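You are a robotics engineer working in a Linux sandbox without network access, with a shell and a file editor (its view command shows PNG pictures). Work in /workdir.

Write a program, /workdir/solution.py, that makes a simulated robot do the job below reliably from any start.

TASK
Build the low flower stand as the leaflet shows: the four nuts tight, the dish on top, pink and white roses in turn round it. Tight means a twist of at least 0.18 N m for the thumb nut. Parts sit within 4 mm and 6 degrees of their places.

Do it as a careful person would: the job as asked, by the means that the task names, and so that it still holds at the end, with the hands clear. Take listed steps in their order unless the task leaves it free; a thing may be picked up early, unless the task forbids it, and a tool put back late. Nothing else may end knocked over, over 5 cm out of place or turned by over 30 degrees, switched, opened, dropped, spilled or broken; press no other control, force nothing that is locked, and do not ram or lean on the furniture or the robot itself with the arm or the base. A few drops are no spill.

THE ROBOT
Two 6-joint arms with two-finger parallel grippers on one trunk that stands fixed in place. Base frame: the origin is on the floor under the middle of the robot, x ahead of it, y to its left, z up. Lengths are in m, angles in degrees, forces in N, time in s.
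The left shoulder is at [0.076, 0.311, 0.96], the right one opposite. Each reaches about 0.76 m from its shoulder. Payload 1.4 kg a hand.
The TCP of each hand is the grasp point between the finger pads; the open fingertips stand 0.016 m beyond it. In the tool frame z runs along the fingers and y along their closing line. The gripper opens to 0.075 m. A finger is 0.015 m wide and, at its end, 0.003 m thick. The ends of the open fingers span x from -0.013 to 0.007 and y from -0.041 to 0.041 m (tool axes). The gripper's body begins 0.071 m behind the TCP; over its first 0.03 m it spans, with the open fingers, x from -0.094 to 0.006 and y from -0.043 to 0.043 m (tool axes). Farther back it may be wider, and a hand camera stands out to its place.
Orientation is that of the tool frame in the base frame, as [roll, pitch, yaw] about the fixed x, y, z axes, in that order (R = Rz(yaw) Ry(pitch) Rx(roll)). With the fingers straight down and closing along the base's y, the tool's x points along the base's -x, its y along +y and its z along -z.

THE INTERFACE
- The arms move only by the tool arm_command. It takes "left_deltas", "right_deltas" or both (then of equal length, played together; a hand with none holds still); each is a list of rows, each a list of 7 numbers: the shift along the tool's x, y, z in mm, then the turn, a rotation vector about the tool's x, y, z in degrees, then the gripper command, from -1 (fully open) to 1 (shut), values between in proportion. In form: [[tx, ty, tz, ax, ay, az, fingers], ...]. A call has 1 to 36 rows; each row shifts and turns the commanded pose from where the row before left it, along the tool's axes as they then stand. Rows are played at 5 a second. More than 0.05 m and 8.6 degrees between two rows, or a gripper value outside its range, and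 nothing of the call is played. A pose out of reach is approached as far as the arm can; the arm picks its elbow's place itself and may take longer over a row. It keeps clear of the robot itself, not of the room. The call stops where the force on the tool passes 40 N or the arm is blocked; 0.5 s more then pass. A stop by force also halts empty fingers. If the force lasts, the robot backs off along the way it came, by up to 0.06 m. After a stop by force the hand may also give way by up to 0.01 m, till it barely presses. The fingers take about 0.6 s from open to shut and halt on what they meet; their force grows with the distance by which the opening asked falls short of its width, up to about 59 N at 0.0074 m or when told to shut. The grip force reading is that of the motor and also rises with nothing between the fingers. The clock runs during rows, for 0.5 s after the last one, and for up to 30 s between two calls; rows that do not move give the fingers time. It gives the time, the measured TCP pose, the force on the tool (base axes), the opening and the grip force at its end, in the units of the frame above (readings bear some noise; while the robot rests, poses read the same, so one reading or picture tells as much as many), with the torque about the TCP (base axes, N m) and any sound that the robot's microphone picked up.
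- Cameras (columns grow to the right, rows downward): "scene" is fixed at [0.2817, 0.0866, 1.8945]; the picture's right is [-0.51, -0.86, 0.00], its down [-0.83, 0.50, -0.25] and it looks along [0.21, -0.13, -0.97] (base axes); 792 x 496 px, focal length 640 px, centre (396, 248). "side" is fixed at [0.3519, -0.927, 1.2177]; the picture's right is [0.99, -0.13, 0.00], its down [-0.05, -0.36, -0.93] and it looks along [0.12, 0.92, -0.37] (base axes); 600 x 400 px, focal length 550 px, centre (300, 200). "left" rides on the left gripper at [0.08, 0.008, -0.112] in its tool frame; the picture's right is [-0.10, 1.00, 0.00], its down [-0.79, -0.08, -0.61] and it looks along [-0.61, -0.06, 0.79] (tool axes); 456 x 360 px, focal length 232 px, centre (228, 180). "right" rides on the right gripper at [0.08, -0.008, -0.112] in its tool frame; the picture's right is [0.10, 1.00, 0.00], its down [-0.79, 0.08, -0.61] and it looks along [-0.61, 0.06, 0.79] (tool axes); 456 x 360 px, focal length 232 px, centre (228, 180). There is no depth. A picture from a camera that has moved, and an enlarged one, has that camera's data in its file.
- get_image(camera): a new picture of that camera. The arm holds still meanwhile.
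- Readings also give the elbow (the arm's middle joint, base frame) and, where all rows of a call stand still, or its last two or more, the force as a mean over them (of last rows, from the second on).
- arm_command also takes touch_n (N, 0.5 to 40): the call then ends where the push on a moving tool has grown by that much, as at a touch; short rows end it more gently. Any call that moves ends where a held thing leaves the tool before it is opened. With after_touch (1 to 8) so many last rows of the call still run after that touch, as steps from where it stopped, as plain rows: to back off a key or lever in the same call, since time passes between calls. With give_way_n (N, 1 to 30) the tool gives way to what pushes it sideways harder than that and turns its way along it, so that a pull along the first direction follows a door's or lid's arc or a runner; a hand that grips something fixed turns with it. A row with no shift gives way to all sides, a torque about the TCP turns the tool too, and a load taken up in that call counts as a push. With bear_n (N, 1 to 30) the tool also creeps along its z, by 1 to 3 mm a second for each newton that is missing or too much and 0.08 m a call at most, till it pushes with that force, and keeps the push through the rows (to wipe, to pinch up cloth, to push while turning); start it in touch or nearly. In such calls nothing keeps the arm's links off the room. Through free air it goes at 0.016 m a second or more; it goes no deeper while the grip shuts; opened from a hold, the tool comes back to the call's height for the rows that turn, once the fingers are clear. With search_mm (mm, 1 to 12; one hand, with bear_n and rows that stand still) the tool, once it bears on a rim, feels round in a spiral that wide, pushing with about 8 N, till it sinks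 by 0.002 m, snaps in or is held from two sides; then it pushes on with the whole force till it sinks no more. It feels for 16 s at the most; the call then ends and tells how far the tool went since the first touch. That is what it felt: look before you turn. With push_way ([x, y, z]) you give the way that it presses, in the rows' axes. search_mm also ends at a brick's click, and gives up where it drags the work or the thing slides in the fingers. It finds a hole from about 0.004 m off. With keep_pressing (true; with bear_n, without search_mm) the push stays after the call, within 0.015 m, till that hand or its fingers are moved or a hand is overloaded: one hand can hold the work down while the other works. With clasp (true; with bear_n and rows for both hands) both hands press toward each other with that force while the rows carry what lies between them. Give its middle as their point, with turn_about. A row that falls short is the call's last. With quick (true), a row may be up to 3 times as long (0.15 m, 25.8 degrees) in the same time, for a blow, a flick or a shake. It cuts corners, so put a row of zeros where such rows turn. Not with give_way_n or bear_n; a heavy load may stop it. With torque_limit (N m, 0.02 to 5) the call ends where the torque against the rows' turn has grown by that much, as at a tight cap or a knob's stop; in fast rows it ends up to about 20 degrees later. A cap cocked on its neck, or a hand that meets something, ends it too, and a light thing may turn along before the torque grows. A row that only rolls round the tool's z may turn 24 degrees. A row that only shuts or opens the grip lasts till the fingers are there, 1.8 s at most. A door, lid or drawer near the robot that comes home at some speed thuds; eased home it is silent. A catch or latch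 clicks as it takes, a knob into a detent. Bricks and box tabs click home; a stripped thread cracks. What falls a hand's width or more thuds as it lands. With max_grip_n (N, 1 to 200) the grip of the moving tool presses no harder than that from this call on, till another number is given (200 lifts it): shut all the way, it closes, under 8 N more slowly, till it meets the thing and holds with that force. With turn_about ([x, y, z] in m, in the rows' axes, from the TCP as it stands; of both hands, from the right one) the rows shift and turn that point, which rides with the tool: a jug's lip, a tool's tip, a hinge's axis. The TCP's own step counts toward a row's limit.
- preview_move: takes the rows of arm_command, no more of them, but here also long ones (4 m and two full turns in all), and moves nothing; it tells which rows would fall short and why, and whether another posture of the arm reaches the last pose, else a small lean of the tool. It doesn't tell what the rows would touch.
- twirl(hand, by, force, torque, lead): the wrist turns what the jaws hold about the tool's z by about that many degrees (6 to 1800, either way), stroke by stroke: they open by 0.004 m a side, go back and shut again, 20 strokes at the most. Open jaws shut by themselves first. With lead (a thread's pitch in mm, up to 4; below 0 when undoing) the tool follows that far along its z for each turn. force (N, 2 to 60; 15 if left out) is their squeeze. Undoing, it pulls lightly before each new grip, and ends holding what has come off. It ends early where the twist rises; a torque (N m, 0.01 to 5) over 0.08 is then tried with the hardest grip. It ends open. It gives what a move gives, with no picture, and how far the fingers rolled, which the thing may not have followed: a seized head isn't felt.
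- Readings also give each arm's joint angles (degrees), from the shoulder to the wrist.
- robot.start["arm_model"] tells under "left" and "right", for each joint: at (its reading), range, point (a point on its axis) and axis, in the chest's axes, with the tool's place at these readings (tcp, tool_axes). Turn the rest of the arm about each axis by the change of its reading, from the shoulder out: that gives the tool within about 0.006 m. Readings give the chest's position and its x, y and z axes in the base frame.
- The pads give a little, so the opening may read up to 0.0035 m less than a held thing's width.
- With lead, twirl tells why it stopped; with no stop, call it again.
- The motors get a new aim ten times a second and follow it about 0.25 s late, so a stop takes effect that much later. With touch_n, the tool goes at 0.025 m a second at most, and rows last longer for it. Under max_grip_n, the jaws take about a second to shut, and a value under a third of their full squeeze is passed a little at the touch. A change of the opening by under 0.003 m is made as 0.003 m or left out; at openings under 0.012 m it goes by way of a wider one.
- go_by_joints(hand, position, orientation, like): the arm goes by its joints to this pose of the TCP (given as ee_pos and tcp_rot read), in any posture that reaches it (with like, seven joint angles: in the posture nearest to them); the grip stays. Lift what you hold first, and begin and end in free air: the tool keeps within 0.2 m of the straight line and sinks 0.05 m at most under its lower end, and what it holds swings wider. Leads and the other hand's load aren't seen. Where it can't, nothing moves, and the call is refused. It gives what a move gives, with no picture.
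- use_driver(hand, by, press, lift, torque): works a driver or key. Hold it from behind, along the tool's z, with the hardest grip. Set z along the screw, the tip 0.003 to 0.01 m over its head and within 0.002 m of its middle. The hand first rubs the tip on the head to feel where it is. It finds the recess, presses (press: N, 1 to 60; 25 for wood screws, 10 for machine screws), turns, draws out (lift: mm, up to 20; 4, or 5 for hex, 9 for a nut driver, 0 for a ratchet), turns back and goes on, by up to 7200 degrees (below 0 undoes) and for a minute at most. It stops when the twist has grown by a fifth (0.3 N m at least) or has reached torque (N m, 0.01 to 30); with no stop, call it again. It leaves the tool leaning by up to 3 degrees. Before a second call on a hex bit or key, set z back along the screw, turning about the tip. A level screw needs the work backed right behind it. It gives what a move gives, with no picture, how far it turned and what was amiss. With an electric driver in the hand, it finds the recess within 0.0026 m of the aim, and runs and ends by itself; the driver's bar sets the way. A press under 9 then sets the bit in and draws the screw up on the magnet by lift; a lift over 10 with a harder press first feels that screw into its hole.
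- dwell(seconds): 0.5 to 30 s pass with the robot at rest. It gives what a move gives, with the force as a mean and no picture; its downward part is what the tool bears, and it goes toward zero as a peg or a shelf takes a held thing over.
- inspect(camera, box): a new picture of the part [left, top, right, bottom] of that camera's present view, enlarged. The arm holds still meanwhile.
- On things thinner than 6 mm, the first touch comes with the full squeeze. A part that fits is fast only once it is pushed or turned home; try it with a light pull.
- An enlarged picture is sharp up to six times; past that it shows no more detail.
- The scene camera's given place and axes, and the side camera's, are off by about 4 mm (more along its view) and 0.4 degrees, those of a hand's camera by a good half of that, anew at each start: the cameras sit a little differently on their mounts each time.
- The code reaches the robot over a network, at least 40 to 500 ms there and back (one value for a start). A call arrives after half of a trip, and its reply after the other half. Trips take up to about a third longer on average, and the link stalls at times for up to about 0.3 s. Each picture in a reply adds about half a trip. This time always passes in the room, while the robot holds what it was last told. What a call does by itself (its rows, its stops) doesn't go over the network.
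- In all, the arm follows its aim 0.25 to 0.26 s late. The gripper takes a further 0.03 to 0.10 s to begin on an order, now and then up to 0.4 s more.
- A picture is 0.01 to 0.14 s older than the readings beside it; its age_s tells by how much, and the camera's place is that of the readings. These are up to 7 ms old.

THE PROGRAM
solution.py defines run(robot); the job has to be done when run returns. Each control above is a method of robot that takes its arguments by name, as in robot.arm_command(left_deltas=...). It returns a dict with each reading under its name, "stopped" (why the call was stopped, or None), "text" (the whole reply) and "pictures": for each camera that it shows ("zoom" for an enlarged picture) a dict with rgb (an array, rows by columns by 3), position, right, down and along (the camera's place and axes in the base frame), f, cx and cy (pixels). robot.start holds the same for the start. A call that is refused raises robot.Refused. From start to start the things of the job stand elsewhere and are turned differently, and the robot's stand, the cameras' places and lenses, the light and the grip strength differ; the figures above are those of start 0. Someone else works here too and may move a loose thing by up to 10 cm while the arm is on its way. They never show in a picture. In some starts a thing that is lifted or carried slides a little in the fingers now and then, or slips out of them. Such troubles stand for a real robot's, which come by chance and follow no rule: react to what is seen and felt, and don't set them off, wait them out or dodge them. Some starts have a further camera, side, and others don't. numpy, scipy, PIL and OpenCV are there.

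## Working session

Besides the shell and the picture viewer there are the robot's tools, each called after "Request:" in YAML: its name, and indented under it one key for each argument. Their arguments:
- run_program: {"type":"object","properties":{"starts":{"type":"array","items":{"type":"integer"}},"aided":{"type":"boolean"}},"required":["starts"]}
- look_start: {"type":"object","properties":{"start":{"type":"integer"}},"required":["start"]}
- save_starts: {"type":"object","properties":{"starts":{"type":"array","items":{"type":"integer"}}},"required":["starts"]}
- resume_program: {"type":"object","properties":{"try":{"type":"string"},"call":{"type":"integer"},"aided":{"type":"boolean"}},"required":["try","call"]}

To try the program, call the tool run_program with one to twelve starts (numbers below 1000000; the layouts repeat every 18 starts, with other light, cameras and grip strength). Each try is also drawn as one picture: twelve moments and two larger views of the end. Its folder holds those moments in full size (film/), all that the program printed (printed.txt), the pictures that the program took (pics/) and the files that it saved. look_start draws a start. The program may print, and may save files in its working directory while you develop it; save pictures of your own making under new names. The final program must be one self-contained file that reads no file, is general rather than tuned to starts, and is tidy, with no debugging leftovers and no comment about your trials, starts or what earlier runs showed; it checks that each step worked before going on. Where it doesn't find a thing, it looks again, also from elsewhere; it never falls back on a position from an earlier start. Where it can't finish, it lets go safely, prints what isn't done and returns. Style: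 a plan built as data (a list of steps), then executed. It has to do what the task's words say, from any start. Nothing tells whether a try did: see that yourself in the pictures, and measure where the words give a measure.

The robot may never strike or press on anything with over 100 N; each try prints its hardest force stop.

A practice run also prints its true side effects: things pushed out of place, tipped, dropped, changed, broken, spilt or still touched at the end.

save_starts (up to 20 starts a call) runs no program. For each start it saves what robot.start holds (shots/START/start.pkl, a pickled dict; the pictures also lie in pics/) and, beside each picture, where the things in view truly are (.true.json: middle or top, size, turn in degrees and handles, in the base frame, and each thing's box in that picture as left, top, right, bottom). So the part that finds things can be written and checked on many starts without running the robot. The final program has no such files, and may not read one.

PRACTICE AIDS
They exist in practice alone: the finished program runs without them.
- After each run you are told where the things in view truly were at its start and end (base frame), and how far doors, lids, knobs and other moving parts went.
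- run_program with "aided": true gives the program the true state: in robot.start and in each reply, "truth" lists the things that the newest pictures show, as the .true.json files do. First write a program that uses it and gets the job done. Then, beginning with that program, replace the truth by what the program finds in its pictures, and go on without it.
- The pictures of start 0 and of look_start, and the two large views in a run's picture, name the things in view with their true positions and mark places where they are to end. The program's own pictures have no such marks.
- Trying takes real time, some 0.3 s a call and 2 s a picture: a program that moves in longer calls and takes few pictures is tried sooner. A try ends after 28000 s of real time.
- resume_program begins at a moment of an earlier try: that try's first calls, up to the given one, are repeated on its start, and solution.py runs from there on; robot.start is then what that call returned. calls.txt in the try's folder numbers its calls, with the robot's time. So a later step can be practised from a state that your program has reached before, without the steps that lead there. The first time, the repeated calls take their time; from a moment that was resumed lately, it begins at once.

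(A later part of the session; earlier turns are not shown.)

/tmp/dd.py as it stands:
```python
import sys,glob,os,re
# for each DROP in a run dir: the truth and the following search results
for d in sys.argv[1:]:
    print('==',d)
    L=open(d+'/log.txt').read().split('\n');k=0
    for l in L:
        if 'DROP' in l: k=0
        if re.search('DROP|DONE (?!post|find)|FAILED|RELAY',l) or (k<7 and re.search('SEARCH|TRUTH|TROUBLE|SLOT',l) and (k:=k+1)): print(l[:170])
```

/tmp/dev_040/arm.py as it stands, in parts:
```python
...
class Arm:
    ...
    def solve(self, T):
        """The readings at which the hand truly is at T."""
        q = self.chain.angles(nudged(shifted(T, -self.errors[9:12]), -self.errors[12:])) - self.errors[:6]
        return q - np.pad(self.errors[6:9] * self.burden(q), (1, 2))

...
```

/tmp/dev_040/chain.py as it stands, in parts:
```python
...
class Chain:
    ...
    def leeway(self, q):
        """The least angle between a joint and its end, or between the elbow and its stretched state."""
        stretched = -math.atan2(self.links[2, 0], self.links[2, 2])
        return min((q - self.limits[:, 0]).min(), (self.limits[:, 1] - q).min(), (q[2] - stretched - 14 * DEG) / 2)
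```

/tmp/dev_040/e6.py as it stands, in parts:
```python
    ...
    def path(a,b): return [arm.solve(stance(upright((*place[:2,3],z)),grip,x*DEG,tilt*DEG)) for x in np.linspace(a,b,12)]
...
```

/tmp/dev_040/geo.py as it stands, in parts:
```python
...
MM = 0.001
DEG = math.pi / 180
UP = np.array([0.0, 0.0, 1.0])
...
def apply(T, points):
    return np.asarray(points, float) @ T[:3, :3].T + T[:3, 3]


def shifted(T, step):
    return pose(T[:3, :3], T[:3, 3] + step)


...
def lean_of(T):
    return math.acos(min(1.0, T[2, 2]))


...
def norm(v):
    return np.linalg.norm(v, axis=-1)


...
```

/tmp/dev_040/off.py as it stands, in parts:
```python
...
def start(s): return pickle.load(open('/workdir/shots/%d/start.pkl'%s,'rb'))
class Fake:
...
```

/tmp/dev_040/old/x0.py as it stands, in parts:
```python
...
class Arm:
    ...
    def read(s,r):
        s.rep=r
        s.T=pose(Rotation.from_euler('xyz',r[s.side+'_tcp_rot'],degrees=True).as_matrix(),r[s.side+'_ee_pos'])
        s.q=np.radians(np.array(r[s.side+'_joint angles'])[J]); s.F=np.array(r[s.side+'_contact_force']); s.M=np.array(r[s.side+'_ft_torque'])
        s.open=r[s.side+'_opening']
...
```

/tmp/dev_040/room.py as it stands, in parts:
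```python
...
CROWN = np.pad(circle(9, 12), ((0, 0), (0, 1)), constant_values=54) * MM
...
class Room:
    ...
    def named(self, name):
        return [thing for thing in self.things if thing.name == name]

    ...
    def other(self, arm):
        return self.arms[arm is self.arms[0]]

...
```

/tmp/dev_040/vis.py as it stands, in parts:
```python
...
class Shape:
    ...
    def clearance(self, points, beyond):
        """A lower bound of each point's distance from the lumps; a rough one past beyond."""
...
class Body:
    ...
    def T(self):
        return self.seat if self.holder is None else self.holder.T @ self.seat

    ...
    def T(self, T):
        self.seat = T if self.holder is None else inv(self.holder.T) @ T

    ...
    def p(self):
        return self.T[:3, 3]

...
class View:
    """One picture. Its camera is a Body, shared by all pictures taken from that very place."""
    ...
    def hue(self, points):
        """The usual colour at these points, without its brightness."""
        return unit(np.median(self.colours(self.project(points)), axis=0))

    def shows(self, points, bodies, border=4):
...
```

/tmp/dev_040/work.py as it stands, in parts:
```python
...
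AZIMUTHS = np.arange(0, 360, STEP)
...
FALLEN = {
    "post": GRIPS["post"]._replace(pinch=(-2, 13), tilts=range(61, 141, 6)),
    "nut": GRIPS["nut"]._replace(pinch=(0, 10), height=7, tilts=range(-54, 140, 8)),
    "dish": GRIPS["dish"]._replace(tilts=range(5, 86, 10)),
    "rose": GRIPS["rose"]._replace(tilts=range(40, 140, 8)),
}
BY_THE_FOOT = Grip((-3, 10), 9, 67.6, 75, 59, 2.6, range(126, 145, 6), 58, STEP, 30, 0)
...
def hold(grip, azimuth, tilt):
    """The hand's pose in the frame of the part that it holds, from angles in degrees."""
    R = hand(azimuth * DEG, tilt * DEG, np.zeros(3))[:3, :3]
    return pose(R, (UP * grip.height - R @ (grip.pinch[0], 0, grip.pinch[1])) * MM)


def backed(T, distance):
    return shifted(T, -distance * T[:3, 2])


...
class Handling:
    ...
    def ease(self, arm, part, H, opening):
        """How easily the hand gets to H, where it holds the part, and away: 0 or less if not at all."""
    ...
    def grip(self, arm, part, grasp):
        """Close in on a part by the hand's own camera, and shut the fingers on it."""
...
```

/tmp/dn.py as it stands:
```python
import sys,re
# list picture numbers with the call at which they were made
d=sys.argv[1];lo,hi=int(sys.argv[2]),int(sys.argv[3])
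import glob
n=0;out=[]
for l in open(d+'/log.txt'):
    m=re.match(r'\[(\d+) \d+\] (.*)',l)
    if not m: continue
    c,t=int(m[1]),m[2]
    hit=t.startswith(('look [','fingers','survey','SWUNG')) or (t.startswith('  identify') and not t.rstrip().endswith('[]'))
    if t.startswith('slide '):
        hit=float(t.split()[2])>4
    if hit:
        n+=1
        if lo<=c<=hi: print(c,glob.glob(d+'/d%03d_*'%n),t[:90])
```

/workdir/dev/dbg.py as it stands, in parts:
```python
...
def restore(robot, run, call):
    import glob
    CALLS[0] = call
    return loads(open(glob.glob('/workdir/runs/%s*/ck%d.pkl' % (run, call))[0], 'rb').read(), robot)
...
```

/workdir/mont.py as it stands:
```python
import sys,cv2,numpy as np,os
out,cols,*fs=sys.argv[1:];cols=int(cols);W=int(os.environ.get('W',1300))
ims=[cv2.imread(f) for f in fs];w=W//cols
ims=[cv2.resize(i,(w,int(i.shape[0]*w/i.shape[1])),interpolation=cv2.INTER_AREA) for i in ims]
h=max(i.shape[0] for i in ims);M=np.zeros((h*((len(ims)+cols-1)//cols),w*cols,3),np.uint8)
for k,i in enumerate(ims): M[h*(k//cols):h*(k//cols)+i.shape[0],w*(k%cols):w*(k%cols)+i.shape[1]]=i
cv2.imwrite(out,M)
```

```bash
cd /workdir && python /tmp/dd.py runs/041_start75 | sed -n '1,200p' | cut -c1-140 | awk '/DROP nut/{f=1} f' | head -90
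```

```text
[312 671] DROP nut 20 26 [0.5983, -0.0245, 0.9877]
[314 673] TRUTH [[0.584, 0.012, 0.928], [0.353, 0.275, 0.751]]
[314 673] TROUBLE the nut has slipped out of the fingers 
[330 686] SEARCH nut scene [0.   0.24 0.23 0.24 0.41 0.29 0.3 ] (array([ 0.59, -0.08,  0.93]), 90)
[334 686] SEARCH nut scene [0.   0.63 0.   0.7  0.66] (array([0.58, 0.01, 0.92]), 0)
[338 706] TROUBLE the nut is not where it was 
[353 717] SEARCH nut scene [0.   0.24 0.24 0.23 0.39 0.3  0.  ] (array([ 0.59, -0.08,  0.93]), 90)
[353 717] SEARCH nut scene [0] None
[704 1254] FAILED nut a
[737 1315] DROP nut 5 11 [0.455, 0.2651, 0.8277]
[739 1318] TRUTH [[0.584, 0.012, 0.928], [0.409, 0.319, 0.751]]
[739 1318] TROUBLE the nut has slipped out of the fingers 
[749 1328] SEARCH nut scene [0.   0.75] (array([0.4 , 0.32, 0.74]), 0)
[777 1392] DONE nut b 131
[794 1431] DROP dish 5 11 [0.643, -0.1849, 0.8911]
[796 1433] TRUTH [[0.632, -0.19, 0.792]]
[796 1433] TROUBLE the dish has slipped out of the fingers 
[806 1445] SEARCH dish scene [0.   0.93] (array([ 0.62, -0.19,  0.74]), 0)
[839 1519] DONE the dish 127
[856 1572] DROP rose 7 12 [0.5051, -0.2177, 0.8286]
[858 1574] TRUTH [[0.507, -0.218, 0.776], [0.45, -0.2, 0.776], [0.49, -0.275, 0.776], [0.432, -0.258, 0.776], [0.472, -0.333, 0.776], [0.415
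[858 1574] TROUBLE the rose has slipped out of the fingers 
[868 1591] SLOT 0.023454169
[907 1680] DONE the pink rose in hole 1 161
[923 1718] DROP rose 2 8 [0.449, -0.3911, 0.8237]
[925 1720] TRUTH [[0.593, 0.023, 0.979], [0.45, -0.2, 0.776], [0.49, -0.275, 0.776], [0.432, -0.258, 0.776], [0.472, -0.333, 0.776], [0.415,
[925 1720] TROUBLE the rose has slipped out of the fingers 
[934 1729] SLOT 0.031632394
[963 1786] DONE the pink rose in hole 3 106
[983 1836] DROP rose 3 9 [0.4832, -0.3277, 0.883]
[985 1838] TRUTH [[0.593, 0.023, 0.979], [0.45, -0.2, 0.776], [0.49, -0.275, 0.776], [0.433, -0.258, 0.776], [0.425, -0.408, 0.796], [0.415,
[985 1838] TROUBLE the rose has slipped out of the fingers 
[994 1850] SLOT 0.08731984
[1000 1850] SEARCH rose scene [0.   0.27 0.34 0.   0.32 0.28 0.5 ] (array([ 0.57, -0.07,  0.92]), 63)
[1002 1850] SEARCH rose scene [0.   0.44 0.23] (array([ 0.45, -0.32,  0.77]), 68)
[1012 1866] SEARCH rose left [0.   0.4  0.49 0.4  0.32 0.29 0.49] (array([0.52, 0.08, 0.77]), 0)
[1021 1886] SEARCH rose right [0.   0.44 0.45 0.4 ] (array([0.42, 0.01, 0.83]), 180)
[1368 2496] FAILED the pink rose in hole 5
[1388 2544] DROP rose 15 21 [0.5575, -0.0551, 1.0523]
[1390 2546] TRUTH [[0.593, 0.023, 0.979], [0.45, -0.2, 0.776], [-0.129, -1.31, 0.018], [0.433, -0.258, 0.776], [0.424, -0.408, 0.796], [0.41
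[1390 2546] TROUBLE the rose has slipped out of the fingers 
[1399 2558] SLOT 0.09043016
[1405 2558] SEARCH rose scene [0.   0.5  0.   0.25 0.23 0.   0.29] (array([ 0.57, -0.07,  0.92]), 63)
[1406 2558] SEARCH rose scene [0.   0.45] (array([ 0.47, -0.26,  0.77]), 68)
[1415 2573] SEARCH rose left [0.   0.35 0.45 0.   0.41 0.42] (array([0.42, 0.08, 0.78]), 69)
[1425 2593] SEARCH rose right [0.   0.49 0.43 0.29 0.3 ] (array([ 0.43, -0.09,  0.78]), 68)
[1745 3162] FAILED the pink rose in hole 7
[1763 3210] DROP rose 5 11 [0.4482, -0.195, 0.8302]
[1765 3212] TRUTH [[0.593, 0.023, 0.979], [0.448, -0.201, 0.776], [-0.123, -1.305, 0.018], [0.433, -0.258, 0.776], [0.424, -0.408, 0.796], [
[1765 3212] TROUBLE the rose has slipped out of the fingers 
[1775 3229] SLOT 0.016429963
[1806 3306] DONE the white rose in hole 2 139
[1824 3347] DROP rose 7 12 [0.392, -0.3636, 0.8408]
[1826 3349] TRUTH [[0.593, 0.023, 0.979], [0.561, 0.055, 0.979], [-0.123, -1.305, 0.018], [0.432, -0.257, 0.776], [0.353, -0.473, 0.754], [0
[1826 3349] TROUBLE the rose has slipped out of the fingers 
[1835 3359] SLOT 0.0143902935
[1855 3401] TROUBLE the rose lies badly in the fingers 
[1862 3414] RELAY rose [0.4  0.1  0.75] 57
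[1877 3452] SLOT 0.16970983
[1878 3452] SEARCH rose scene [0.   0.61] (array([0.4 , 0.1 , 0.74]), 65)
[1884 3452] SEARCH rose scene [0.   0.59 0.39 0.37 0.   0.4  0.  ] (array([0.4 , 0.1 , 0.74]), 65)
[1962 3613] DONE the white rose in hole 4 307
```

```bash
cd /workdir && export OMP_NUM_THREADS=1; grep -H -E "FAILED" runs/041_start{66,68,70,65,67,73,76}/log.txt | cut -c1-100; cat dev/chain.py; cat > /tmp/w1.py <<'E'
exec(open('/workdir/dev/off.py').read())
os.makedirs('/tmp/o3',exist_ok=True);os.chdir('/tmp/o3')
def load(run,call):
    w=restore(Fake(start(0)),run,call);return w
def why(w,part,grip,azs=AZIMUTHS):
    room=w.room
    for arm in room.arms:
        rows=[]
        for tilt in grip.tilts:
            for az in azs:
                H=part.T@hold(grip,az,tilt)
                lee=min(arm.chain.leeway(arm.solve(X)) for X in (H,backed(H,.05),shifted(H,UP*.03)))
                if lee<0: continue
                qs=[arm.solve(X) for X in (H,backed(H,.02),backed(H,.05))]
                gaps={t.name:room.clearance(arm,qs,grip.opening*MM,[x for x in room.things if x is not t]+room.other(arm).bodies,False,slack=True).min() for t in room.things if t is not part and norm(t.p-part.p)<.3}
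                tab=room.clearance(arm,qs,grip.opening*MM,room.things+room.other(arm).bodies,False,slack=True).min()
                k=min(gaps,key=gaps.get)
                rows.append((round(gaps[k]/MM,1),'table' if tab<=gaps[k]+1e-9 else k,tilt,az,round(lee/DEG),round(math.acos(-H[2,2])/DEG),round(w.ease(arm,part,H,grip.opening),2)))
        print(arm.side,len(rows),sorted(rows,reverse=True)[:6])
E
cat > /tmp/w2.py <<'E'
exec(open('/tmp/w1.py').read())
w=load('041_start66',917);d=w.room.named('dish')[0];print(d.p,lean_of(d.T)/DEG,d.T[:3,2],[(t.name,t.p.round(2)) for t in w.room.things if not t.holder])
why(w,d,BY_THE_FOOT)
why(w,d,BY_THE_FOOT._replace(tilts=range(90,181,6)))
E
python /tmp/w2.py
```

```text
runs/041_start66/log.txt:[746 1249] FAILED nut a
runs/041_start66/log.txt:[917 1530] FAILED the dish
runs/041_start68/log.txt:[643 1324] FAILED the pink rose in hole 3
runs/041_start68/log.txt:[766 1506] FAILED the pink rose in hole 7
runs/041_start68/log.txt:[832 1598] FAILED the white rose in hole 2
runs/041_start70/log.txt:[917 1764] FAILED the pink rose in hole 1
runs/041_start70/log.txt:[1151 2164] FAILED the pink rose in hole 5
runs/041_start70/log.txt:[1287 2394] FAILED the white rose in hole 2
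runs/041_start70/log.txt:[1412 2595] FAILED the white rose in hole 4
runs/041_start65/log.txt:[364 744] FAILED post 1
runs/041_start65/log.txt:[630 1171] FAILED post 2
runs/041_start65/log.txt:[875 1568] FAILED post 4
runs/041_start67/log.txt:[102 178] FAILED post 1
runs/041_start67/log.txt:[180 300] FAILED post 2
runs/041_start67/log.txt:[411 793] FAILED post 4
runs/041_start73/log.txt:[104 175] FAILED post 1
runs/041_start73/log.txt:[199 340] FAILED post 2
runs/041_start73/log.txt:[302 518] FAILED post 3
runs/041_start73/log.txt:[439 770] FAILED post 4
runs/041_start76/log.txt:[256 456] FAILED post 3
runs/041_start76/log.txt:[350 582] FAILED post 4
# ---------------------------------------------------------------- kinematics

JOINTS = [0, 1, 3, 4, 5, 6]
AXES = np.eye(3)[[2, 1, 1, 1, 2, 0]]
STRAIGHT = np.array([0, 0, 90, 0, 90, 0]) * DEG


def hand(azimuth, tilt, p):
    """A tool pose whose fingers close level and lean by tilt from straight down toward azimuth."""
    return pose(rot(UP * azimuth) @ rot([0, -tilt, 0]) @ np.diag([-1.0, 1.0, -1.0]), p)


def turned(axis, angle):
    c, s = math.cos(angle), math.sin(angle)
    if axis[2]:
        return np.array([[c, -s, 0], [s, c, 0], [0, 0, 1]])
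    if axis[1]:
        return np.array([[c, 0, s], [0, 1, 0], [-s, 0, c]])
    return np.array([[1, 0, 0], [0, c, -s], [0, s, c]])


class Chain:
    """An arm's links. Angles count from the posture with the forearm and the fingers straight ahead."""

    def __init__(self, model, chest):
        points, axes = np.array(model["point"])[JOINTS] + chest, unit(np.array(model["axis"])[JOINTS])
        T = np.eye(4)
        for i, change in enumerate(STRAIGHT - np.array(model["at"])[JOINTS] * DEG):
            R = rot(axes[i] * change)
            joint = pose(R, points[i] - R @ points[i])
            points[i], axes[i] = apply(T, points[i]), T[:3, :3] @ axes[i]
            T = T @ joint
        tcp = apply(T, np.array(model["tcp"]) + chest)
        self.signs = np.round((axes * AXES).sum(1))
        self.limits = np.sort((np.array(model["range"])[JOINTS] * DEG - STRAIGHT[:, None]) * self.signs[:, None])
        points[0, 2], points[:, 1], points[4, 2] = points[1, 2], points[0, 1], points[5, 2]
        points[5] = points[4]
        self.origin = points[0]
        self.links = np.diff(np.vstack([points, tcp]), axis=0)
        self.ahead = hand(0, math.pi / 2, np.zeros(3))[:3, :3]

    def frames(self, q):
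        """The joints' places followed by the TCP, the joints' axes, and the tool's axes."""
        R, points, axes = np.eye(3), [self.origin], []
        for axis, angle, link in zip(AXES, q, self.links):
            R = R @ turned(axis, angle)
            axes.append(R @ axis)
            points.append(points[-1] + R @ link)
        return np.array(points), np.array(axes), R @ self.ahead

    def tool(self, q):
        points, _, R = self.frames(q)
        return pose(R, points[-1])

    def jacobian(self, q, point=None):
        points, axes, _ = self.frames(q)
        return np.vstack([np.cross(axes, (points[-1] if point is None else point) - points[:-1]).T, axes.T])

    def angles(self, T):
        """The elbow-up joint angles for a tool pose; the elbow is straight if it lies too far."""
        R = T[:3, :3] @ self.ahead.T
        wrist = T[:3, 3] - R @ self.links[5] - self.origin
        swing = math.atan2(wrist[1], wrist[0])
        R = turned(AXES[0], -swing) @ R
        pitch, yaw = math.atan2(-R[2, 0], R[0, 0]), math.asin(max(-1, min(1, R[1, 0])))
        reach = (complex(math.hypot(wrist[0], wrist[1]) - self.links[0, 0], -wrist[2])
                 - complex(self.links[3, 0], -self.links[3, 2]) * complex(math.cos(pitch), math.sin(pitch)))
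        upper, fore = (complex(link[0], -link[2]) for link in self.links[1:3])
        cosine = (abs(reach) ** 2 - abs(upper) ** 2 - abs(fore) ** 2) / (2 * abs(upper * fore))
        elbow = math.acos(max(-1, min(1, cosine))) - np.angle(fore / upper)
        shoulder = np.angle(reach / (upper + fore * complex(math.cos(elbow), math.sin(elbow))))
        return np.array([swing, shoulder, elbow, wrap(pitch - shoulder - elbow), yaw, math.atan2(-R[1, 2], R[1, 1])])

    def leeway(self, q):
        """The least angle between a joint and its end, or between the elbow and its stretched state."""
        stretched = -math.atan2(self.links[2, 0], self.links[2, 2])
        return min((q - self.limits[:, 0]).min(), (self.limits[:, 1] - q).min(), (q[2] - stretched - 14 * DEG) / 2)


[ 0.64 -0.19  0.83] 146.97730073977687 [-0.48 -0.26 -0.84] [('dish', array([ 0.64, -0.19,  0.83])), ('base', array([ 0.54, -0.  ,  0.74])), ('rose rack', array([ 0.43, -0.25,  0.74])), ('post rack', array([0.55, 0.19, 0.74])), ('nut', array([0.46, 0.37, 0.74])), ('nut', array([0.5 , 0.28, 0.74])), ('leaflet', array([0.76, 0.05, 0.74]))]
left 0 []
right 0 []
left 0 []
right 0 []
```

```bash
cd /workdir && export OMP_NUM_THREADS=1; python /tmp/dd.py runs/041_start{68,70} | awk '/==/{f=0;print} /DROP rose/{f=1} f' | grep -v TRUTH | cut -c1-130; cat > /tmp/w2.py <<'E'
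exec(open('/tmp/w1.py').read())
for run,c in (('041_start68',643),('041_start68',766),('041_start68',832),('041_start70',1151),('041_start70',1287),('041_start70',1412)):
    w=load(run,c);print(run,c)
    if c==643: print(w.room.arms[0].chain.limits.T/DEG)
    for d in filter(astray,w.room.named('rose')):
        print(d.p,round(lean_of(d.T)/DEG),d.T[:3,2])
        why(w,d,FALLEN['rose']._replace(tilts=range(-180,180,12)),AZIMUTHS[::2])
E
python /tmp/w2.py
```

```text
== runs/041_start68
[477 990] DROP rose 11 17 [0.5691, -0.0419, 1.0634]
[479 992] TROUBLE the rose has slipped out of the fingers 
[488 1004] SLOT 0.05896056
[497 1025] TROUBLE the rose has slipped out of the fingers 
[506 1036] SLOT 0.05964089
[538 1106] DONE the pink rose in hole 1 162
[555 1151] TROUBLE the rose is not between the fingers 
[574 1196] TROUBLE the rose is not between the fingers 
[612 1289] DROP rose 5 11 [0.5305, -0.1596, 0.8253]
[614 1291] TROUBLE the rose has slipped out of the fingers 
[624 1307] SLOT 0.06772645
[625 1307] SEARCH rose scene [0.   0.76] (array([0.71, 0.04, 0.74]), 65)
[625 1307] TROUBLE no arm can bring a rose to its place 
[631 1313] TROUBLE no arm can bring a rose to its place 
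[637 1319] TROUBLE no arm can bring a rose to its place 
[643 1324] FAILED the pink rose in hole 3
[657 1349] DROP rose 2 8 [0.5718, -0.1955, 0.8233]
[659 1351] TROUBLE the rose has slipped out of the fingers 
[668 1362] SLOT 0.038045738
[698 1418] DONE the pink rose in hole 5 88
[716 1459] DROP rose 9 15 [0.5728, -0.1185, 1.0204]
[718 1461] TROUBLE the rose has slipped out of the fingers 
[727 1472] SLOT 0.067438334
[730 1472] SEARCH rose scene [0.   0.32 0.74 0.35] (array([0.71, 0.04, 0.74]), 65)
[730 1472] TROUBLE no arm can bring a rose to its place 
[736 1480] TROUBLE no arm can bring a rose to its place 
[742 1485] TROUBLE no arm can bring a rose to its place 
[766 1506] FAILED the pink rose in hole 7
[783 1551] DROP rose 14 20 [0.5105, -0.0283, 1.1262]
[785 1553] TROUBLE the rose has slipped out of the fingers 
[794 1566] SLOT 0.11662571
[796 1566] SEARCH rose scene [0.   0.42 0.76] (array([0.71, 0.04, 0.74]), 65)
[796 1566] TROUBLE no arm can bring a rose to its place 
[802 1572] TROUBLE no arm can bring a rose to its place 
[808 1578] TROUBLE no arm can bring a rose to its place 
[832 1598] FAILED the white rose in hole 2
[846 1623] DROP rose 6 12 [0.5374, -0.2459, 0.8392]
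[848 1625] TROUBLE the rose has slipped out of the fingers 
[857 1636] SLOT 0.020421972
[890 1701] DONE the white rose in hole 4 97
== runs/041_start70
[518 1065] DROP rose 9 15 [0.4832, -0.113, 1.0856]
[520 1067] TROUBLE the rose has slipped out of the fingers 
[531 1081] SLOT 0.091028295
[537 1081] SEARCH rose scene [0.   0.   0.27 0.38 0.32 0.44 0.47] (array([0.41, 0.12, 0.74]), 68)
[539 1081] SEARCH rose scene [0.   0.42 0.37] (array([ 0.5 , -0.12,  0.82]), 180)
[547 1096] SEARCH rose left [0.   0.   0.4  0.29 0.  ] (array([0.43, 0.06, 0.78]), 71)
[557 1118] SEARCH rose right [0.   0.42 0.38 0.26] (array([ 0.56, -0.13,  0.75]), 63)
[917 1764] FAILED the pink rose in hole 1
[935 1801] DROP rose 7 12 [0.4285, -0.2885, 0.8331]
[937 1803] TROUBLE the rose has slipped out of the fingers 
[947 1814] SLOT 0.041593116
[984 1896] DONE the pink rose in hole 3 128
[1004 1943] DROP rose 17 23 [0.4682, 0.0233, 1.0679]
[1006 1945] TROUBLE the rose has slipped out of the fingers 
[1016 1958] SLOT 0.092139766
[1022 1958] SEARCH rose scene [0.   0.27 0.34 0.32 0.31 0.26 0.32] (array([0.41, 0.15, 0.74]), 67)
[1023 1958] SEARCH rose scene [0.   0.27] (array([ 0.46, -0.26,  0.77]), 66)
[1031 1972] SEARCH rose left [0.   0.28 0.5  0.41 0.37] (array([0.43, 0.13, 0.78]), 68)
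[1039 1993] SEARCH rose right [0.   0.29 0.3 ] (array([0.42, 0.01, 0.78]), 65)
[1151 2164] FAILED the pink rose in hole 5
[1166 2195] DROP rose 6 12 [0.4709, -0.1718, 0.837]
[1168 2197] TROUBLE the rose has slipped out of the fingers 
[1178 2209] SLOT 0.050623108
[1207 2264] DONE the pink rose in hole 7 92
[1227 2319] DROP rose 4 10 [0.4207, -0.0847, 0.9496]
[1229 2322] TROUBLE the rose has slipped out of the fingers 
[1240 2336] SLOT 0.14142622
[1245 2336] SEARCH rose scene [0.   0.64 0.26 0.34 0.48 0.29] (array([ 0.42, -0.06,  0.74]), 67)
[1245 2336] TROUBLE no arm can bring a rose to its place 
[1252 2349] TROUBLE no arm can bring a rose to its place 
[1259 2358] TROUBLE no arm can bring a rose to its place 
[1287 2394] FAILED the white rose in hole 2
[1306 2438] DROP rose 16 22 [0.4741, 0.0032, 1.0661]
[1308 2440] TROUBLE the rose has slipped out of the fingers 
[1318 2453] SLOT 0.16275449
[1324 2453] SEARCH rose scene [0.   0.61 0.41 0.34 0.33 0.48 0.44] (array([ 0.42, -0.06,  0.74]), 67)
[1326 2453] SEARCH rose scene [0.   0.48 0.2 ] (array([0.56, 0.19, 0.74]), 60)
[1333 2468] SEARCH rose left [0.   0.   0.38 0.4 ] (array([0.4 , 0.08, 0.78]), 70)
[1341 2488] SEARCH rose right [0.   0.2  0.37] (array([ 0.41, -0.03,  0.78]), 65)
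[1412 2595] FAILED the white rose in hole 4
041_start68 643
[[-173.  -88.  -88.  -88.  -88. -118.]
 [ 148.  118.   85.   88.   88.  118.]]
[0.71 0.04 0.74] 65 [-0.32 -0.85  0.42]
left 31 [(np.float64(-13.7), 'leaflet', 120, np.float64(60.0), 12, 78, -1.0), (np.float64(-19.1), 'table', 108, np.float64(75.0), 17, 83, -1.0), (np.float64(-25.6), 'plate', 96, np.float64(75.0), 18, 77, -1.0), (np.float64(-26.7), 'plate', -84, np.float64(240.0), 13, 58, -1.0), (np.float64(-27.9), 'table', 132, np.float64(60.0), 3, 85, -1.0), (np.float64(-29.4), 'table', -72, np.float64(255.0), 7, 67, -1.0)]
right 64 [(np.float64(5.4), 'table', 0, np.float64(225.0), 7, 65, -1.0), (np.float64(2.3), 'table', 0, np.float64(240.0), 10, 65, -1.0), (np.float64(0.1), 'table', 0, np.float64(255.0), 12, 65, -1.0), (np.float64(0.1), 'plate', 36, np.float64(75.0), 16, 60, -1.0), (np.float64(-0.8), 'table', 24, np.float64(75.0), 10, 61, -1.0), (np.float64(-2.4), 'table', 24, np.float64(90.0), 11, 67, -1.0)]
041_start68 766
[0.71 0.04 0.74] 65 [-0.32 -0.85  0.42]
left 31 [(np.float64(-13.7), 'leaflet', 120, np.float64(60.0), 12, 78, -1.0), (np.float64(-19.1), 'table', 108, np.float64(75.0), 17, 83, -1.0), (np.float64(-25.5), 'plate', 96, np.float64(75.0), 18, 77, -1.0), (np.float64(-26.7), 'plate', -84, np.float64(240.0), 13, 58, -1.0), (np.float64(-27.9), 'table', 132, np.float64(60.0), 3, 85, -1.0), (np.float64(-29.4), 'table', -72, np.float64(255.0), 7, 67, -1.0)]
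right 64 [(np.float64(5.4), 'table', 0, np.float64(225.0), 7, 65, np.float64(0.44)), (np.float64(2.3), 'table', 0, np.float64(240.0), 10, 65, np.float64(0.14)), (np.float64(0.2), 'plate', 36, np.float64(75.0), 16, 60, -1.0), (np.float64(0.1), 'table', 0, np.float64(255.0), 12, 65, np.float64(0.01)), (np.float64(-0.8), 'table', 24, np.float64(75.0), 10, 61, -1.0), (np.float64(-2.4), 'table', 24, np.float64(90.0), 11, 67, -1.0)]
041_start68 832
[0.71 0.04 0.74] 65 [-0.32 -0.85  0.42]
left 31 [(np.float64(-13.6), 'leaflet', 120, np.float64(60.0), 12, 78, -1.0), (np.float64(-19.0), 'table', 108, np.float64(75.0), 17, 83, -1.0), (np.float64(-25.9), 'plate', 96, np.float64(75.0), 18, 77, -1.0), (np.float64(-27.0), 'plate', -84, np.float64(240.0), 13, 58, -1.0), (np.float64(-27.5), 'table', 132, np.float64(60.0), 3, 85, -1.0), (np.float64(-29.4), 'table', -72, np.float64(255.0), 7, 67, -1.0)]
right 64 [(np.float64(5.5), 'table', 0, np.float64(225.0), 7, 65, -1.0), (np.float64(2.3), 'table', 0, np.float64(240.0), 10, 65, -1.0), (np.float64(0.2), 'table', 0, np.float64(255.0), 12, 65, -1.0), (np.float64(0.1), 'plate', 36, np.float64(75.0), 16, 60, -1.0), (np.float64(-0.7), 'table', 24, np.float64(75.0), 10, 61, -1.0), (np.float64(-2.3), 'table', 24, np.float64(90.0), 11, 67, -1.0)]
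041_start70 1151
[ 0.59 -0.03  0.86] 0 [-0.  0.  1.]
left 38 [(np.float64(-10.3), 'rose', 96, np.float64(30.0), 1, 96, -1.0), (np.float64(-11.2), 'dish', 84, np.float64(30.0), 8, 84, -1.0), (np.float64(-16.4), 'dish', 96, np.float64(15.0), 11, 96, -1.0), (np.float64(-17.4), 'dish', 72, np.float64(15.0), 20, 72, -1.0), (np.float64(-17.6), 'dish', 84, np.float64(15.0), 24, 84, -1.0), (np.float64(-18.0), 'dish', 60, np.float64(15.0), 10, 60, -1.0)]
right 43 [(np.float64(7.7), 'plate', 72, np.float64(90.0), 6, 72, -1.0), (np.float64(7.4), 'plate', -60, np.float64(270.0), 3, 60, -1.0), (np.float64(6.8), 'plate', 96, np.float64(75.0), 7, 96, -1.0), (np.float64(6.6), 'plate', 84, np.float64(90.0), 7, 84, -1.0), (np.float64(6.3), 'plate', 84, np.float64(75.0), 22, 84, -1.0), (np.float64(4.9), 'plate', 72, np.float64(75.0), 24, 72, -1.0)]
041_start70 1287
[ 0.42 -0.06  0.74] 67 [0.91 0.1  0.39]
left 49 [(np.float64(-1.9), 'post', 120, np.float64(0.0), 32, 53, -1.0), (np.float64(-3.6), 'rose rack', -84, np.float64(195.0), 3, 22, -1.0), (np.float64(-4.0), 'post', 120, np.float64(345.0), 40, 55, -1.0), (np.float64(-4.1), 'base', 120, np.float64(330.0), 40, 60, -1.0), (np.float64(-4.3), 'rose rack', 108, np.float64(15.0), 12, 43, -1.0), (np.float64(-4.6), 'post', 108, np.float64(0.0), 27, 41, -1.0)]
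right 50 [(np.float64(-1.8), 'post', 120, np.float64(0.0), 44, 53, -1.0), (np.float64(-4.0), 'rose rack', 60, np.float64(30.0), 1, 27, -1.0), (np.float64(-4.0), 'post', 120, np.float64(345.0), 42, 55, -1.0), (np.float64(-4.1), 'post', 96, np.float64(15.0), 38, 32, -1.0), (np.float64(-4.1), 'base', 120, np.float64(330.0), 30, 60, -1.0), (np.float64(-4.3), 'rose rack', 108, np.float64(15.0), 45, 43, -1.0)]
041_start70 1412
[ 0.42 -0.06  0.74] 67 [0.92 0.1  0.38]
left 47 [(np.float64(-3.2), 'rose rack', -84, np.float64(195.0), 1, 21, -1.0), (np.float64(-3.9), 'post', 120, np.float64(0.0), 33, 53, -1.0), (np.float64(-4.0), 'post', 108, np.float64(15.0), 14, 43, -1.0), (np.float64(-4.8), 'post', 108, np.float64(0.0), 27, 41, -1.0), (np.float64(-4.8), 'base', 108, np.float64(345.0), 36, 44, -1.0), (np.float64(-5.1), 'base', 120, np.float64(330.0), 38, 61, -1.0)]
right 49 [(np.float64(-3.3), 'post', 96, np.float64(15.0), 38, 31, -1.0), (np.float64(-3.5), 'rose rack', 60, np.float64(30.0), 0, 26, -1.0), (np.float64(-3.9), 'post', 120, np.float64(0.0), 46, 53, -1.0), (np.float64(-4.0), 'post', 108, np.float64(15.0), 45, 43, -1.0), (np.float64(-4.7), 'rose rack', 72, np.float64(30.0), 21, 27, -1.0), (np.float64(-4.9), 'plate', 84, np.float64(15.0), 29, 21, -1.0)]
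```

```bash
cd /workdir && export OMP_NUM_THREADS=1; cat > /tmp/tr.py <<'E'
import sys,re,ast
import numpy as np
for d in sys.argv[1:]:
    prev=None;print(d)
    for l in open(d+'/log.txt'):
        if 'DROP' in l: print(' ',l.strip()[:70],end=' -> ')
        if 'TRUTH' in l and prev and 'DROP' in prev or ('TRUTH' in l and last_drop):
            v=ast.literal_eval(l.split('TRUTH')[1]);print([x for x in v if abs(x[2]-.776)>.0015 and abs(x[2]-.979)>.002]);last_drop=False
        if 'DROP' in l: last_drop=True
        elif prev is None: last_drop=False
        prev=l
E
python /tmp/tr.py runs/041_start{68,70,75}; python /tmp/dn.py runs/041_start75 1000 1002;python /tmp/dn.py runs/041_start70 538 539; python /tmp/dn.py runs/041_start70 1325 1326; sed -n '1000,1003p' runs/041_start75/calls.txt; ls runs/041_start75/pics | sed -n '1,12p'
```

```text
runs/041_start68
  [242 491] DROP plate 13 19 [0.4942, 0.2062, 1.0034] -> [[0.468, 0.265, 0.781]]
  [301 616] DROP nut 3 9 [0.2602, 0.18, 0.7826] -> [[0.32, 0.114, 0.751], [0.253, 0.178, 0.751]]
  [363 752] DROP nut 21 27 [0.4278, 0.0406, 0.9634] -> [[0.32, 0.114, 0.751], [0.617, 0.028, 0.934]]
  [421 874] DROP dish 4 10 [0.7043, -0.1131, 1.0148] -> [[0.719, -0.114, 0.792]]
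  [477 990] DROP rose 11 17 [0.5691, -0.0419, 1.0634] -> [[0.702, 0.015, 0.754]]
  [612 1289] DROP rose 5 11 [0.5305, -0.1596, 0.8253] -> [[0.702, 0.015, 0.754]]
  [657 1349] DROP rose 2 8 [0.5718, -0.1955, 0.8233] -> [[0.702, 0.015, 0.754]]
  [716 1459] DROP rose 9 15 [0.5728, -0.1185, 1.0204] -> [[0.702, 0.015, 0.754], [0.565, -0.051, 0.763]]
  [783 1551] DROP rose 14 20 [0.5105, -0.0283, 1.1262] -> [[0.702, 0.015, 0.754], [-0.421, -0.883, 0.018], [0.565, -0.051, 0.763]]
  [846 1623] DROP rose 6 12 [0.5374, -0.2459, 0.8392] -> [[0.702, 0.015, 0.754], [-0.675, -0.436, 0.018], [0.565, -0.051, 0.763]]
runs/041_start70
  [245 514] DROP plate 4 10 [0.6402, 0.3727, 0.9387] -> [[0.643, 0.367, 0.751]]
  [317 659] DROP nut 9 15 [0.5368, 0.2865, 0.9038] -> [[0.508, 0.318, 0.751], [0.458, 0.405, 0.751]]
  [388 792] DROP nut 11 17 [0.5152, 0.25, 0.9502] -> [[0.508, 0.318, 0.751], [0.339, 0.184, 0.752]]
  [458 926] DROP dish 5 11 [0.6257, -0.1409, 1.0363] -> [[0.637, -0.138, 0.792]]
  [518 1065] DROP rose 9 15 [0.4832, -0.113, 1.0856] -> []
  [935 1801] DROP rose 7 12 [0.4285, -0.2885, 0.8331] -> []
  [1004 1943] DROP rose 17 23 [0.4682, 0.0233, 1.0679] -> [[0.578, -0.07, 0.014]]
  [1166 2195] DROP rose 6 12 [0.4709, -0.1718, 0.837] -> [[0.603, -0.076, 0.014]]
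  [1227 2319] DROP rose 4 10 [0.4207, -0.0847, 0.9496] -> [[0.45, -0.054, 0.758], [0.603, -0.076, 0.014]]
  [1306 2438] DROP rose 16 22 [0.4741, 0.0032, 1.0661] -> [[0.45, -0.054, 0.758], [0.603, -0.076, 0.014], [0.569, 0.157, 0.762]]
runs/041_start75
  [246 527] DROP plate 5 11 [0.6257, 0.3175, 0.9613] -> [[0.631, 0.315, 0.751]]
  [312 671] DROP nut 20 26 [0.5983, -0.0245, 0.9877] -> [[0.584, 0.012, 0.928], [0.353, 0.275, 0.751]]
  [737 1315] DROP nut 5 11 [0.455, 0.2651, 0.8277] -> [[0.584, 0.012, 0.928], [0.409, 0.319, 0.751]]
  [794 1431] DROP dish 5 11 [0.643, -0.1849, 0.8911] -> [[0.632, -0.19, 0.792]]
  [856 1572] DROP rose 7 12 [0.5051, -0.2177, 0.8286] -> []
  [923 1718] DROP rose 2 8 [0.449, -0.3911, 0.8237] -> []
  [983 1836] DROP rose 3 9 [0.4832, -0.3277, 0.883] -> [[0.425, -0.408, 0.796]]
  [1388 2544] DROP rose 15 21 [0.5575, -0.0551, 1.0523] -> [[-0.129, -1.31, 0.018], [0.424, -0.408, 0.796]]
  [1763 3210] DROP rose 5 11 [0.4482, -0.195, 0.8302] -> [[-0.123, -1.305, 0.018], [0.424, -0.408, 0.796]]
  [1824 3347] DROP rose 7 12 [0.392, -0.3636, 0.8408] -> [[-0.123, -1.305, 0.018], [0.353, -0.473, 0.754]]
1000 ['runs/041_start75/d307_identify.jpg']   identify (469, 202) 0.176 [(0.5, 63), (0.26, 61)]
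1001 ['runs/041_start75/d308_identify.jpg']   identify (584, 320) 0.027 [(0.44, 68), (0.41, 68), (0.23, 65)]
1002 ['runs/041_start75/d309_look.jpg']   identify (620, 360) 0.0 [(0.23, 180)]
538 ['runs/041_start70/d090_identify.jpg']   identify (316, 258) 0.028 [(0.42, 180), (0.41, 67), (0.35, 65), (0.31, 66), (0.31, 68)]
539 ['runs/041_start70/d091_look.jpg']   identify (315, 239) 0.028 [(0.37, 180), (0.37, 62), (0.34, 69), (0.28, 67), (0.28, 58)]
1325 ['runs/041_start70/d325_identify.jpg']   identify (463, 271) 0.0 [(0.48, 60), (0.44, 59), (0.39, 68), (0.34, 52), (0.24, 66)]
1326 ['runs/041_start70/d326_look.jpg']   identify (233, 206) 0.028 [(0.2, 66)]
1000 1855.2 s inspect
1001 1856.1 s inspect
1002 1856.8 s inspect
1003 1858.4 s go_by_joints
000_left.json
000_left.png
000_right.json
000_right.png
000_scene.json
000_scene.png
000_side.json
000_side.png
004_zoom.json
004_zoom.png
008_zoom.json
008_zoom.png
```

```bash
cd /workdir && W=1700 python mont.py /tmp/m.jpg 4 runs/041_start75/d30{7,8}_* runs/041_start70/d0{89,90}_* runs/041_start70/d32{4,5}_* $(ls runs/041_start75/d06[0-9]_look* runs/041_start75/d05[0-9]_look* | tail -2); python /tmp/dn.py runs/041_start75 330 340
```

```text
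330 ['runs/041_start75/d057_identify.jpg']   identify (547, 256) 0.057 [(0.3, 90), (0.26, 90), (0.25, 0), (0.23, 90), (0.23, 90)]
331 ['runs/041_start75/d058_identify.jpg']   identify (420, 204) 0.176 [(0.63, 0), (0.4, 90), (0.37, 90), (0.36, 90), (0.35, 90)]
333 ['runs/041_start75/d059_identify.jpg']   identify (410, 203) 0.176 [(0.7, 0), (0.35, 90), (0.32, 90), (0.29, 90), (0.25, 90)]
334 ['runs/041_start75/d060_identify.jpg']   identify (421, 194) 0.176 [(0.66, 0), (0.37, 90), (0.36, 90), (0.23, 90), (0.21, 90)]
338 ['runs/041_start75/d061_look.jpg'] look [('nut', [(7, 7)], array([ 0.06, -0.57,  0.3 ,  0.25,  0.02, -0.  ]))]
```

View /tmp/m.jpg

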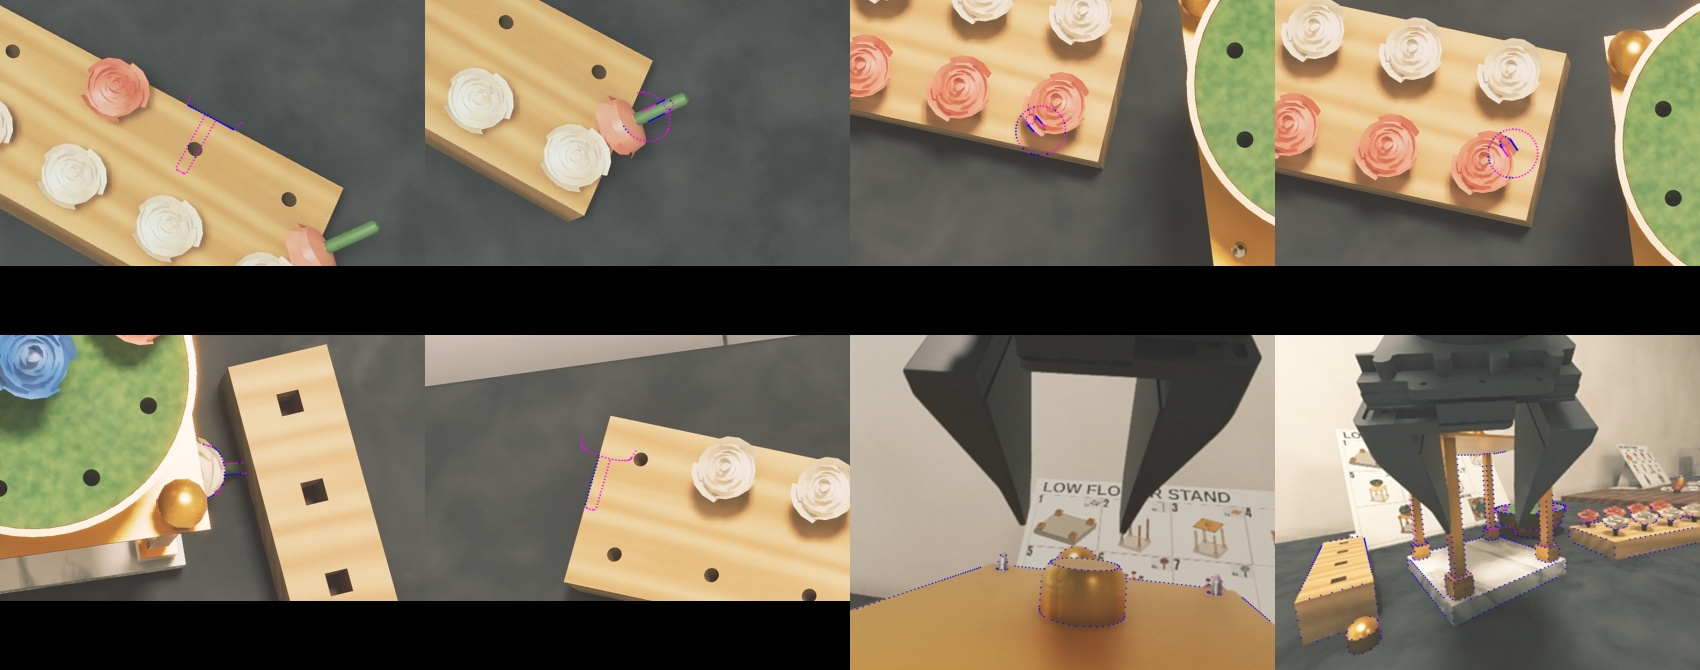

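```bash
cd /workdir && export OMP_NUM_THREADS=1; cat runs/041_start70/pics/004_zoom.json; echo; cat > /tmp/h1.py <<'E'
exec(open('/workdir/dev/off.py').read())
def pic(f):
    j=json.load(open(f));j['rgb']=cv2.imread(f[:-5]+'.png')[:,:,::-1];return j
for run,ck in (('041_start70',None),('041_start68',None),('041_start75',None)):
    d='/workdir/runs/'+run;cks=sorted(int(os.path.basename(f)[2:-4]) for f in glob.glob(d+'/ck*.pkl'))
    w=restore(Fake(start(0)),run,cks[1]);room=w.room;roses=room.named('rose');rack=room.named('rose rack')[0];print(run,[r.tint[0] for r in roses]);k=0
    for f in sorted(glob.glob(d+'/pics/*.json'),key=lambda f:int(os.path.basename(f).split('_')[0])):
        if 'true' in f or not('scene' in f or 'zoom' in f): continue
        j=json.load(open(f))
        if norm(np.array(j['position'])-room.scene.p)>.05: continue
        v=View(pic(f),room.scene)
        if not v.shows(np.array([apply(r.T,CROWN[0]) for r in roses]),[]).all(): continue
        k+=1
        if k<8 or k%17<2: print(os.path.basename(f),round(v.f),np.array([norm(v.hue(apply(r.T,CROWN))-r.hue) for r in roses])*100,v.hue(apply(rack.T,[(x,0,.028) for x in (-.06,-.03,0,.03,.06)])))
E
python /tmp/h1.py
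```

```text
{"position": [0.177, 0.4432, 1.0638], "right": [-0.7412, 0.6647, 0.0941], "down": [-0.1378, -0.2879, 0.9477], "along": [0.657, 0.6894, 0.3049], "f": 464.6, "cx": 222.0, "cy": 179.0, "age_s": 0.106}
041_start70 ['p', 'w', 'p', 'w', 'p', 'w', 'p', 'w']
000_scene.json 574 [3.84 6.61 2.54 6.61 4.44 6.62 7.39 6.18] [0.72 0.56 0.4 ]
009_scene.json 574 [3.65 3.86 1.95 3.76 4.76 4.08 7.1  4.21] [0.72 0.58 0.4 ]
014_zoom.json 2739 [0.57 0.03 0.19 0.65 0.23 0.31 1.89 0.38] [0.67 0.59 0.46]
017_zoom.json 2998 [0. 0. 0. 0. 0. 0. 0. 0.] [0.66 0.59 0.46]
040_scene.json 574 [3.89 3.84 1.95 3.76 4.69 4.01 6.91 4.25] [0.72 0.57 0.4 ]
041_zoom.json 2739 [0.53 0.06 0.18 0.6  0.17 0.29 1.83 0.5 ] [0.67 0.59 0.46]
112_scene.json 574 [3.65 3.88 2.07 3.78 4.76 4.09 6.97 4.19] [0.72 0.57 0.4 ]
291_zoom.json 2739 [0.56 0.06 0.25 0.71 0.26 0.33 1.82 0.32] [0.67 0.59 0.46]
296_scene.json 574 [3.8  3.8  1.84 3.83 4.85 4.06 7.01 4.2 ] [0.72 0.57 0.4 ]
511_scene.json 574 [3.78 3.8  1.99 3.71 4.64 4.17 7.7  4.37] [0.72 0.57 0.39]
512_zoom.json 2739 [0.61 0.15 0.22 0.74 0.28 0.27 1.96 0.47] [0.67 0.59 0.45]
745_scene.json 574 [3.49 3.7  2.32 4.03 5.96 3.91 8.97 4.18] [0.72 0.57 0.4 ]
799_scene.json 574 [3.47 3.95 2.2  4.01 5.95 4.   8.99 4.18] [0.72 0.57 0.39]
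1044_scene.json 574 [9.85 4.29 1.42 3.93 4.31 4.15 6.53 3.92] [0.72 0.57 0.4 ]
1045_zoom.json 2740 [12.8   0.37  0.81  0.46  0.13  0.99  1.21  0.19] [0.67 0.59 0.45]
1201_scene.json 574 [10.    4.29  9.06  4.03  4.55  4.16  6.91  4.05] [0.71 0.58 0.4 ]
1202_zoom.json 2739 [12.62  0.14 11.8   0.75  0.42  0.52  0.67  0.42] [0.67 0.59 0.45]
1309_scene.json 574 [10.    4.31  9.13  3.92  8.36  4.17  3.5  14.12] [0.71 0.58 0.4 ]
1310_zoom.json 2739 [12.7   0.21 11.83  0.65 11.23  0.71  0.82  9.17] [0.67 0.59 0.45]
1424_scene.json 574 [ 9.88 16.24  9.21  3.82  8.39  4.17  3.62 14.05] [0.71 0.58 0.4 ]
1425_zoom.json 2739 [12.76 11.24 11.69  0.76 11.34  0.66  0.98  9.31] [0.67 0.59 0.45]
041_start68 ['w', 'p', 'w', 'p', 'w', 'p', 'w', 'p']
000_scene.json 601 [1.37 7.42 1.41 5.82 1.52 4.58 1.6  5.06] [0.67 0.6  0.44]
009_scene.json 601 [1.27 7.37 1.61 5.75 1.63 4.99 1.32 5.36] [0.66 0.6  0.44]
014_zoom.json 3137 [0.3  0.99 0.15 0.16 0.2  1.28 0.12 1.17] [0.65 0.6  0.47]
017_zoom.json 3259 [0. 0. 0. 0. 0. 0. 0. 0.] [0.64 0.6  0.47]
040_scene.json 601 [1.11 6.88 1.2  6.25 1.59 5.31 1.55 5.5 ] [0.67 0.6  0.44]
113_scene.json 601 [0.91 7.38 1.32 5.91 1.58 5.16 1.43 5.23] [0.66 0.6  0.44]
168_scene.json 601 [1.27 7.66 1.03 5.86 1.39 5.1  1.3  5.11] [0.66 0.6  0.44]
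391_scene.json 601 [1.23 7.48 1.48 6.69 1.46 5.35 1.39 5.51] [0.67 0.6  0.44]
408_scene.json 601 [1.14 7.29 1.48 6.52 1.68 5.15 1.54 5.34] [0.67 0.6  0.44]
646_scene.json 601 [1.35 6.37 1.32 5.78 1.37 6.68 1.68 5.62] [0.67 0.6  0.44]
660_scene.json 601 [ 1.17 10.95  1.56  6.86  1.43  6.17  1.26  5.8 ] [0.68 0.6  0.43]
786_scene.json 601 [0.82 6.58 1.33 6.98 1.35 6.56 1.3  6.49] [0.66 0.6  0.45]
792_scene.json 601 [1.06 6.99 1.39 7.09 1.3  6.83 1.37 6.74] [0.66 0.61 0.45]
882_scene.json 601 [11.55  6.68  1.46  6.73  1.35  6.46  1.29  6.75] [0.66 0.6  0.45]
895_scene.json 601 [ 1.62 16.84  2.77 19.25  7.9   6.34  1.37  6.65] [0.61 0.59 0.54]
041_start75 ['p', 'w', 'p', 'w', 'p', 'w', 'p', 'w']
000_scene.json 569 [2.97 0.6  3.91 1.21 2.68 1.11 1.84 0.64] [0.7  0.59 0.41]
009_scene.json 569 [2.8  0.56 4.32 1.75 2.65 1.4  2.14 1.07] [0.7  0.59 0.41]
014_zoom.json 2090 [0.78 0.35 0.12 0.39 0.25 0.51 0.21 0.69] [0.69 0.6  0.42]
017_zoom.json 2347 [0. 0. 0. 0. 0. 0. 0. 0.] [0.69 0.59 0.42]
040_scene.json 569 [3.51 0.8  4.17 1.97 3.46 1.72 2.58 1.34] [0.7  0.59 0.4 ]
112_scene.json 569 [3.03 0.82 4.34 2.07 3.05 1.79 2.7  1.37] [0.7  0.59 0.4 ]
170_scene.json 569 [3.28 0.81 4.37 1.98 3.28 1.73 2.65 1.19] [0.7  0.59 0.4 ]
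386_scene.json 569 [2.98 0.86 4.32 1.98 2.88 1.74 2.89 1.31] [0.7  0.59 0.4 ]
390_scene.json 569 [3.07 0.76 4.24 1.92 3.04 1.71 2.74 1.41] [0.7  0.59 0.4 ]
795_scene.json 569 [3.45 0.87 4.28 1.96 3.18 1.67 3.05 1.42] [0.7  0.59 0.4 ]
798_scene.json 569 [3.04 0.74 4.15 2.02 3.32 1.72 2.86 1.24] [0.7  0.59 0.4 ]
1047_scene.json 569 [10.17  1.6   8.73  1.79  3.26  2.59  9.45  1.26] [0.71 0.59 0.4 ]
1106_scene.json 569 [9.98 1.68 8.73 1.92 3.47 2.65 9.68 1.25] [0.7  0.59 0.4 ]
1454_scene.json 569 [9.94 1.38 8.85 1.76 9.15 2.74 9.59 0.96] [0.7  0.59 0.4 ]
1507_scene.json 569 [9.74 1.41 8.76 1.78 8.95 2.47 9.58 0.91] [0.7  0.59 0.4 ]
1830_scene.json 569 [9.94 1.39 8.81 1.91 9.11 2.48 9.51 1.66] [0.7  0.59 0.4 ]
1866_scene.json 569 [10.04  1.11  9.06  2.25  9.4   2.35  9.7  16.93] [0.7  0.59 0.4 ]
```

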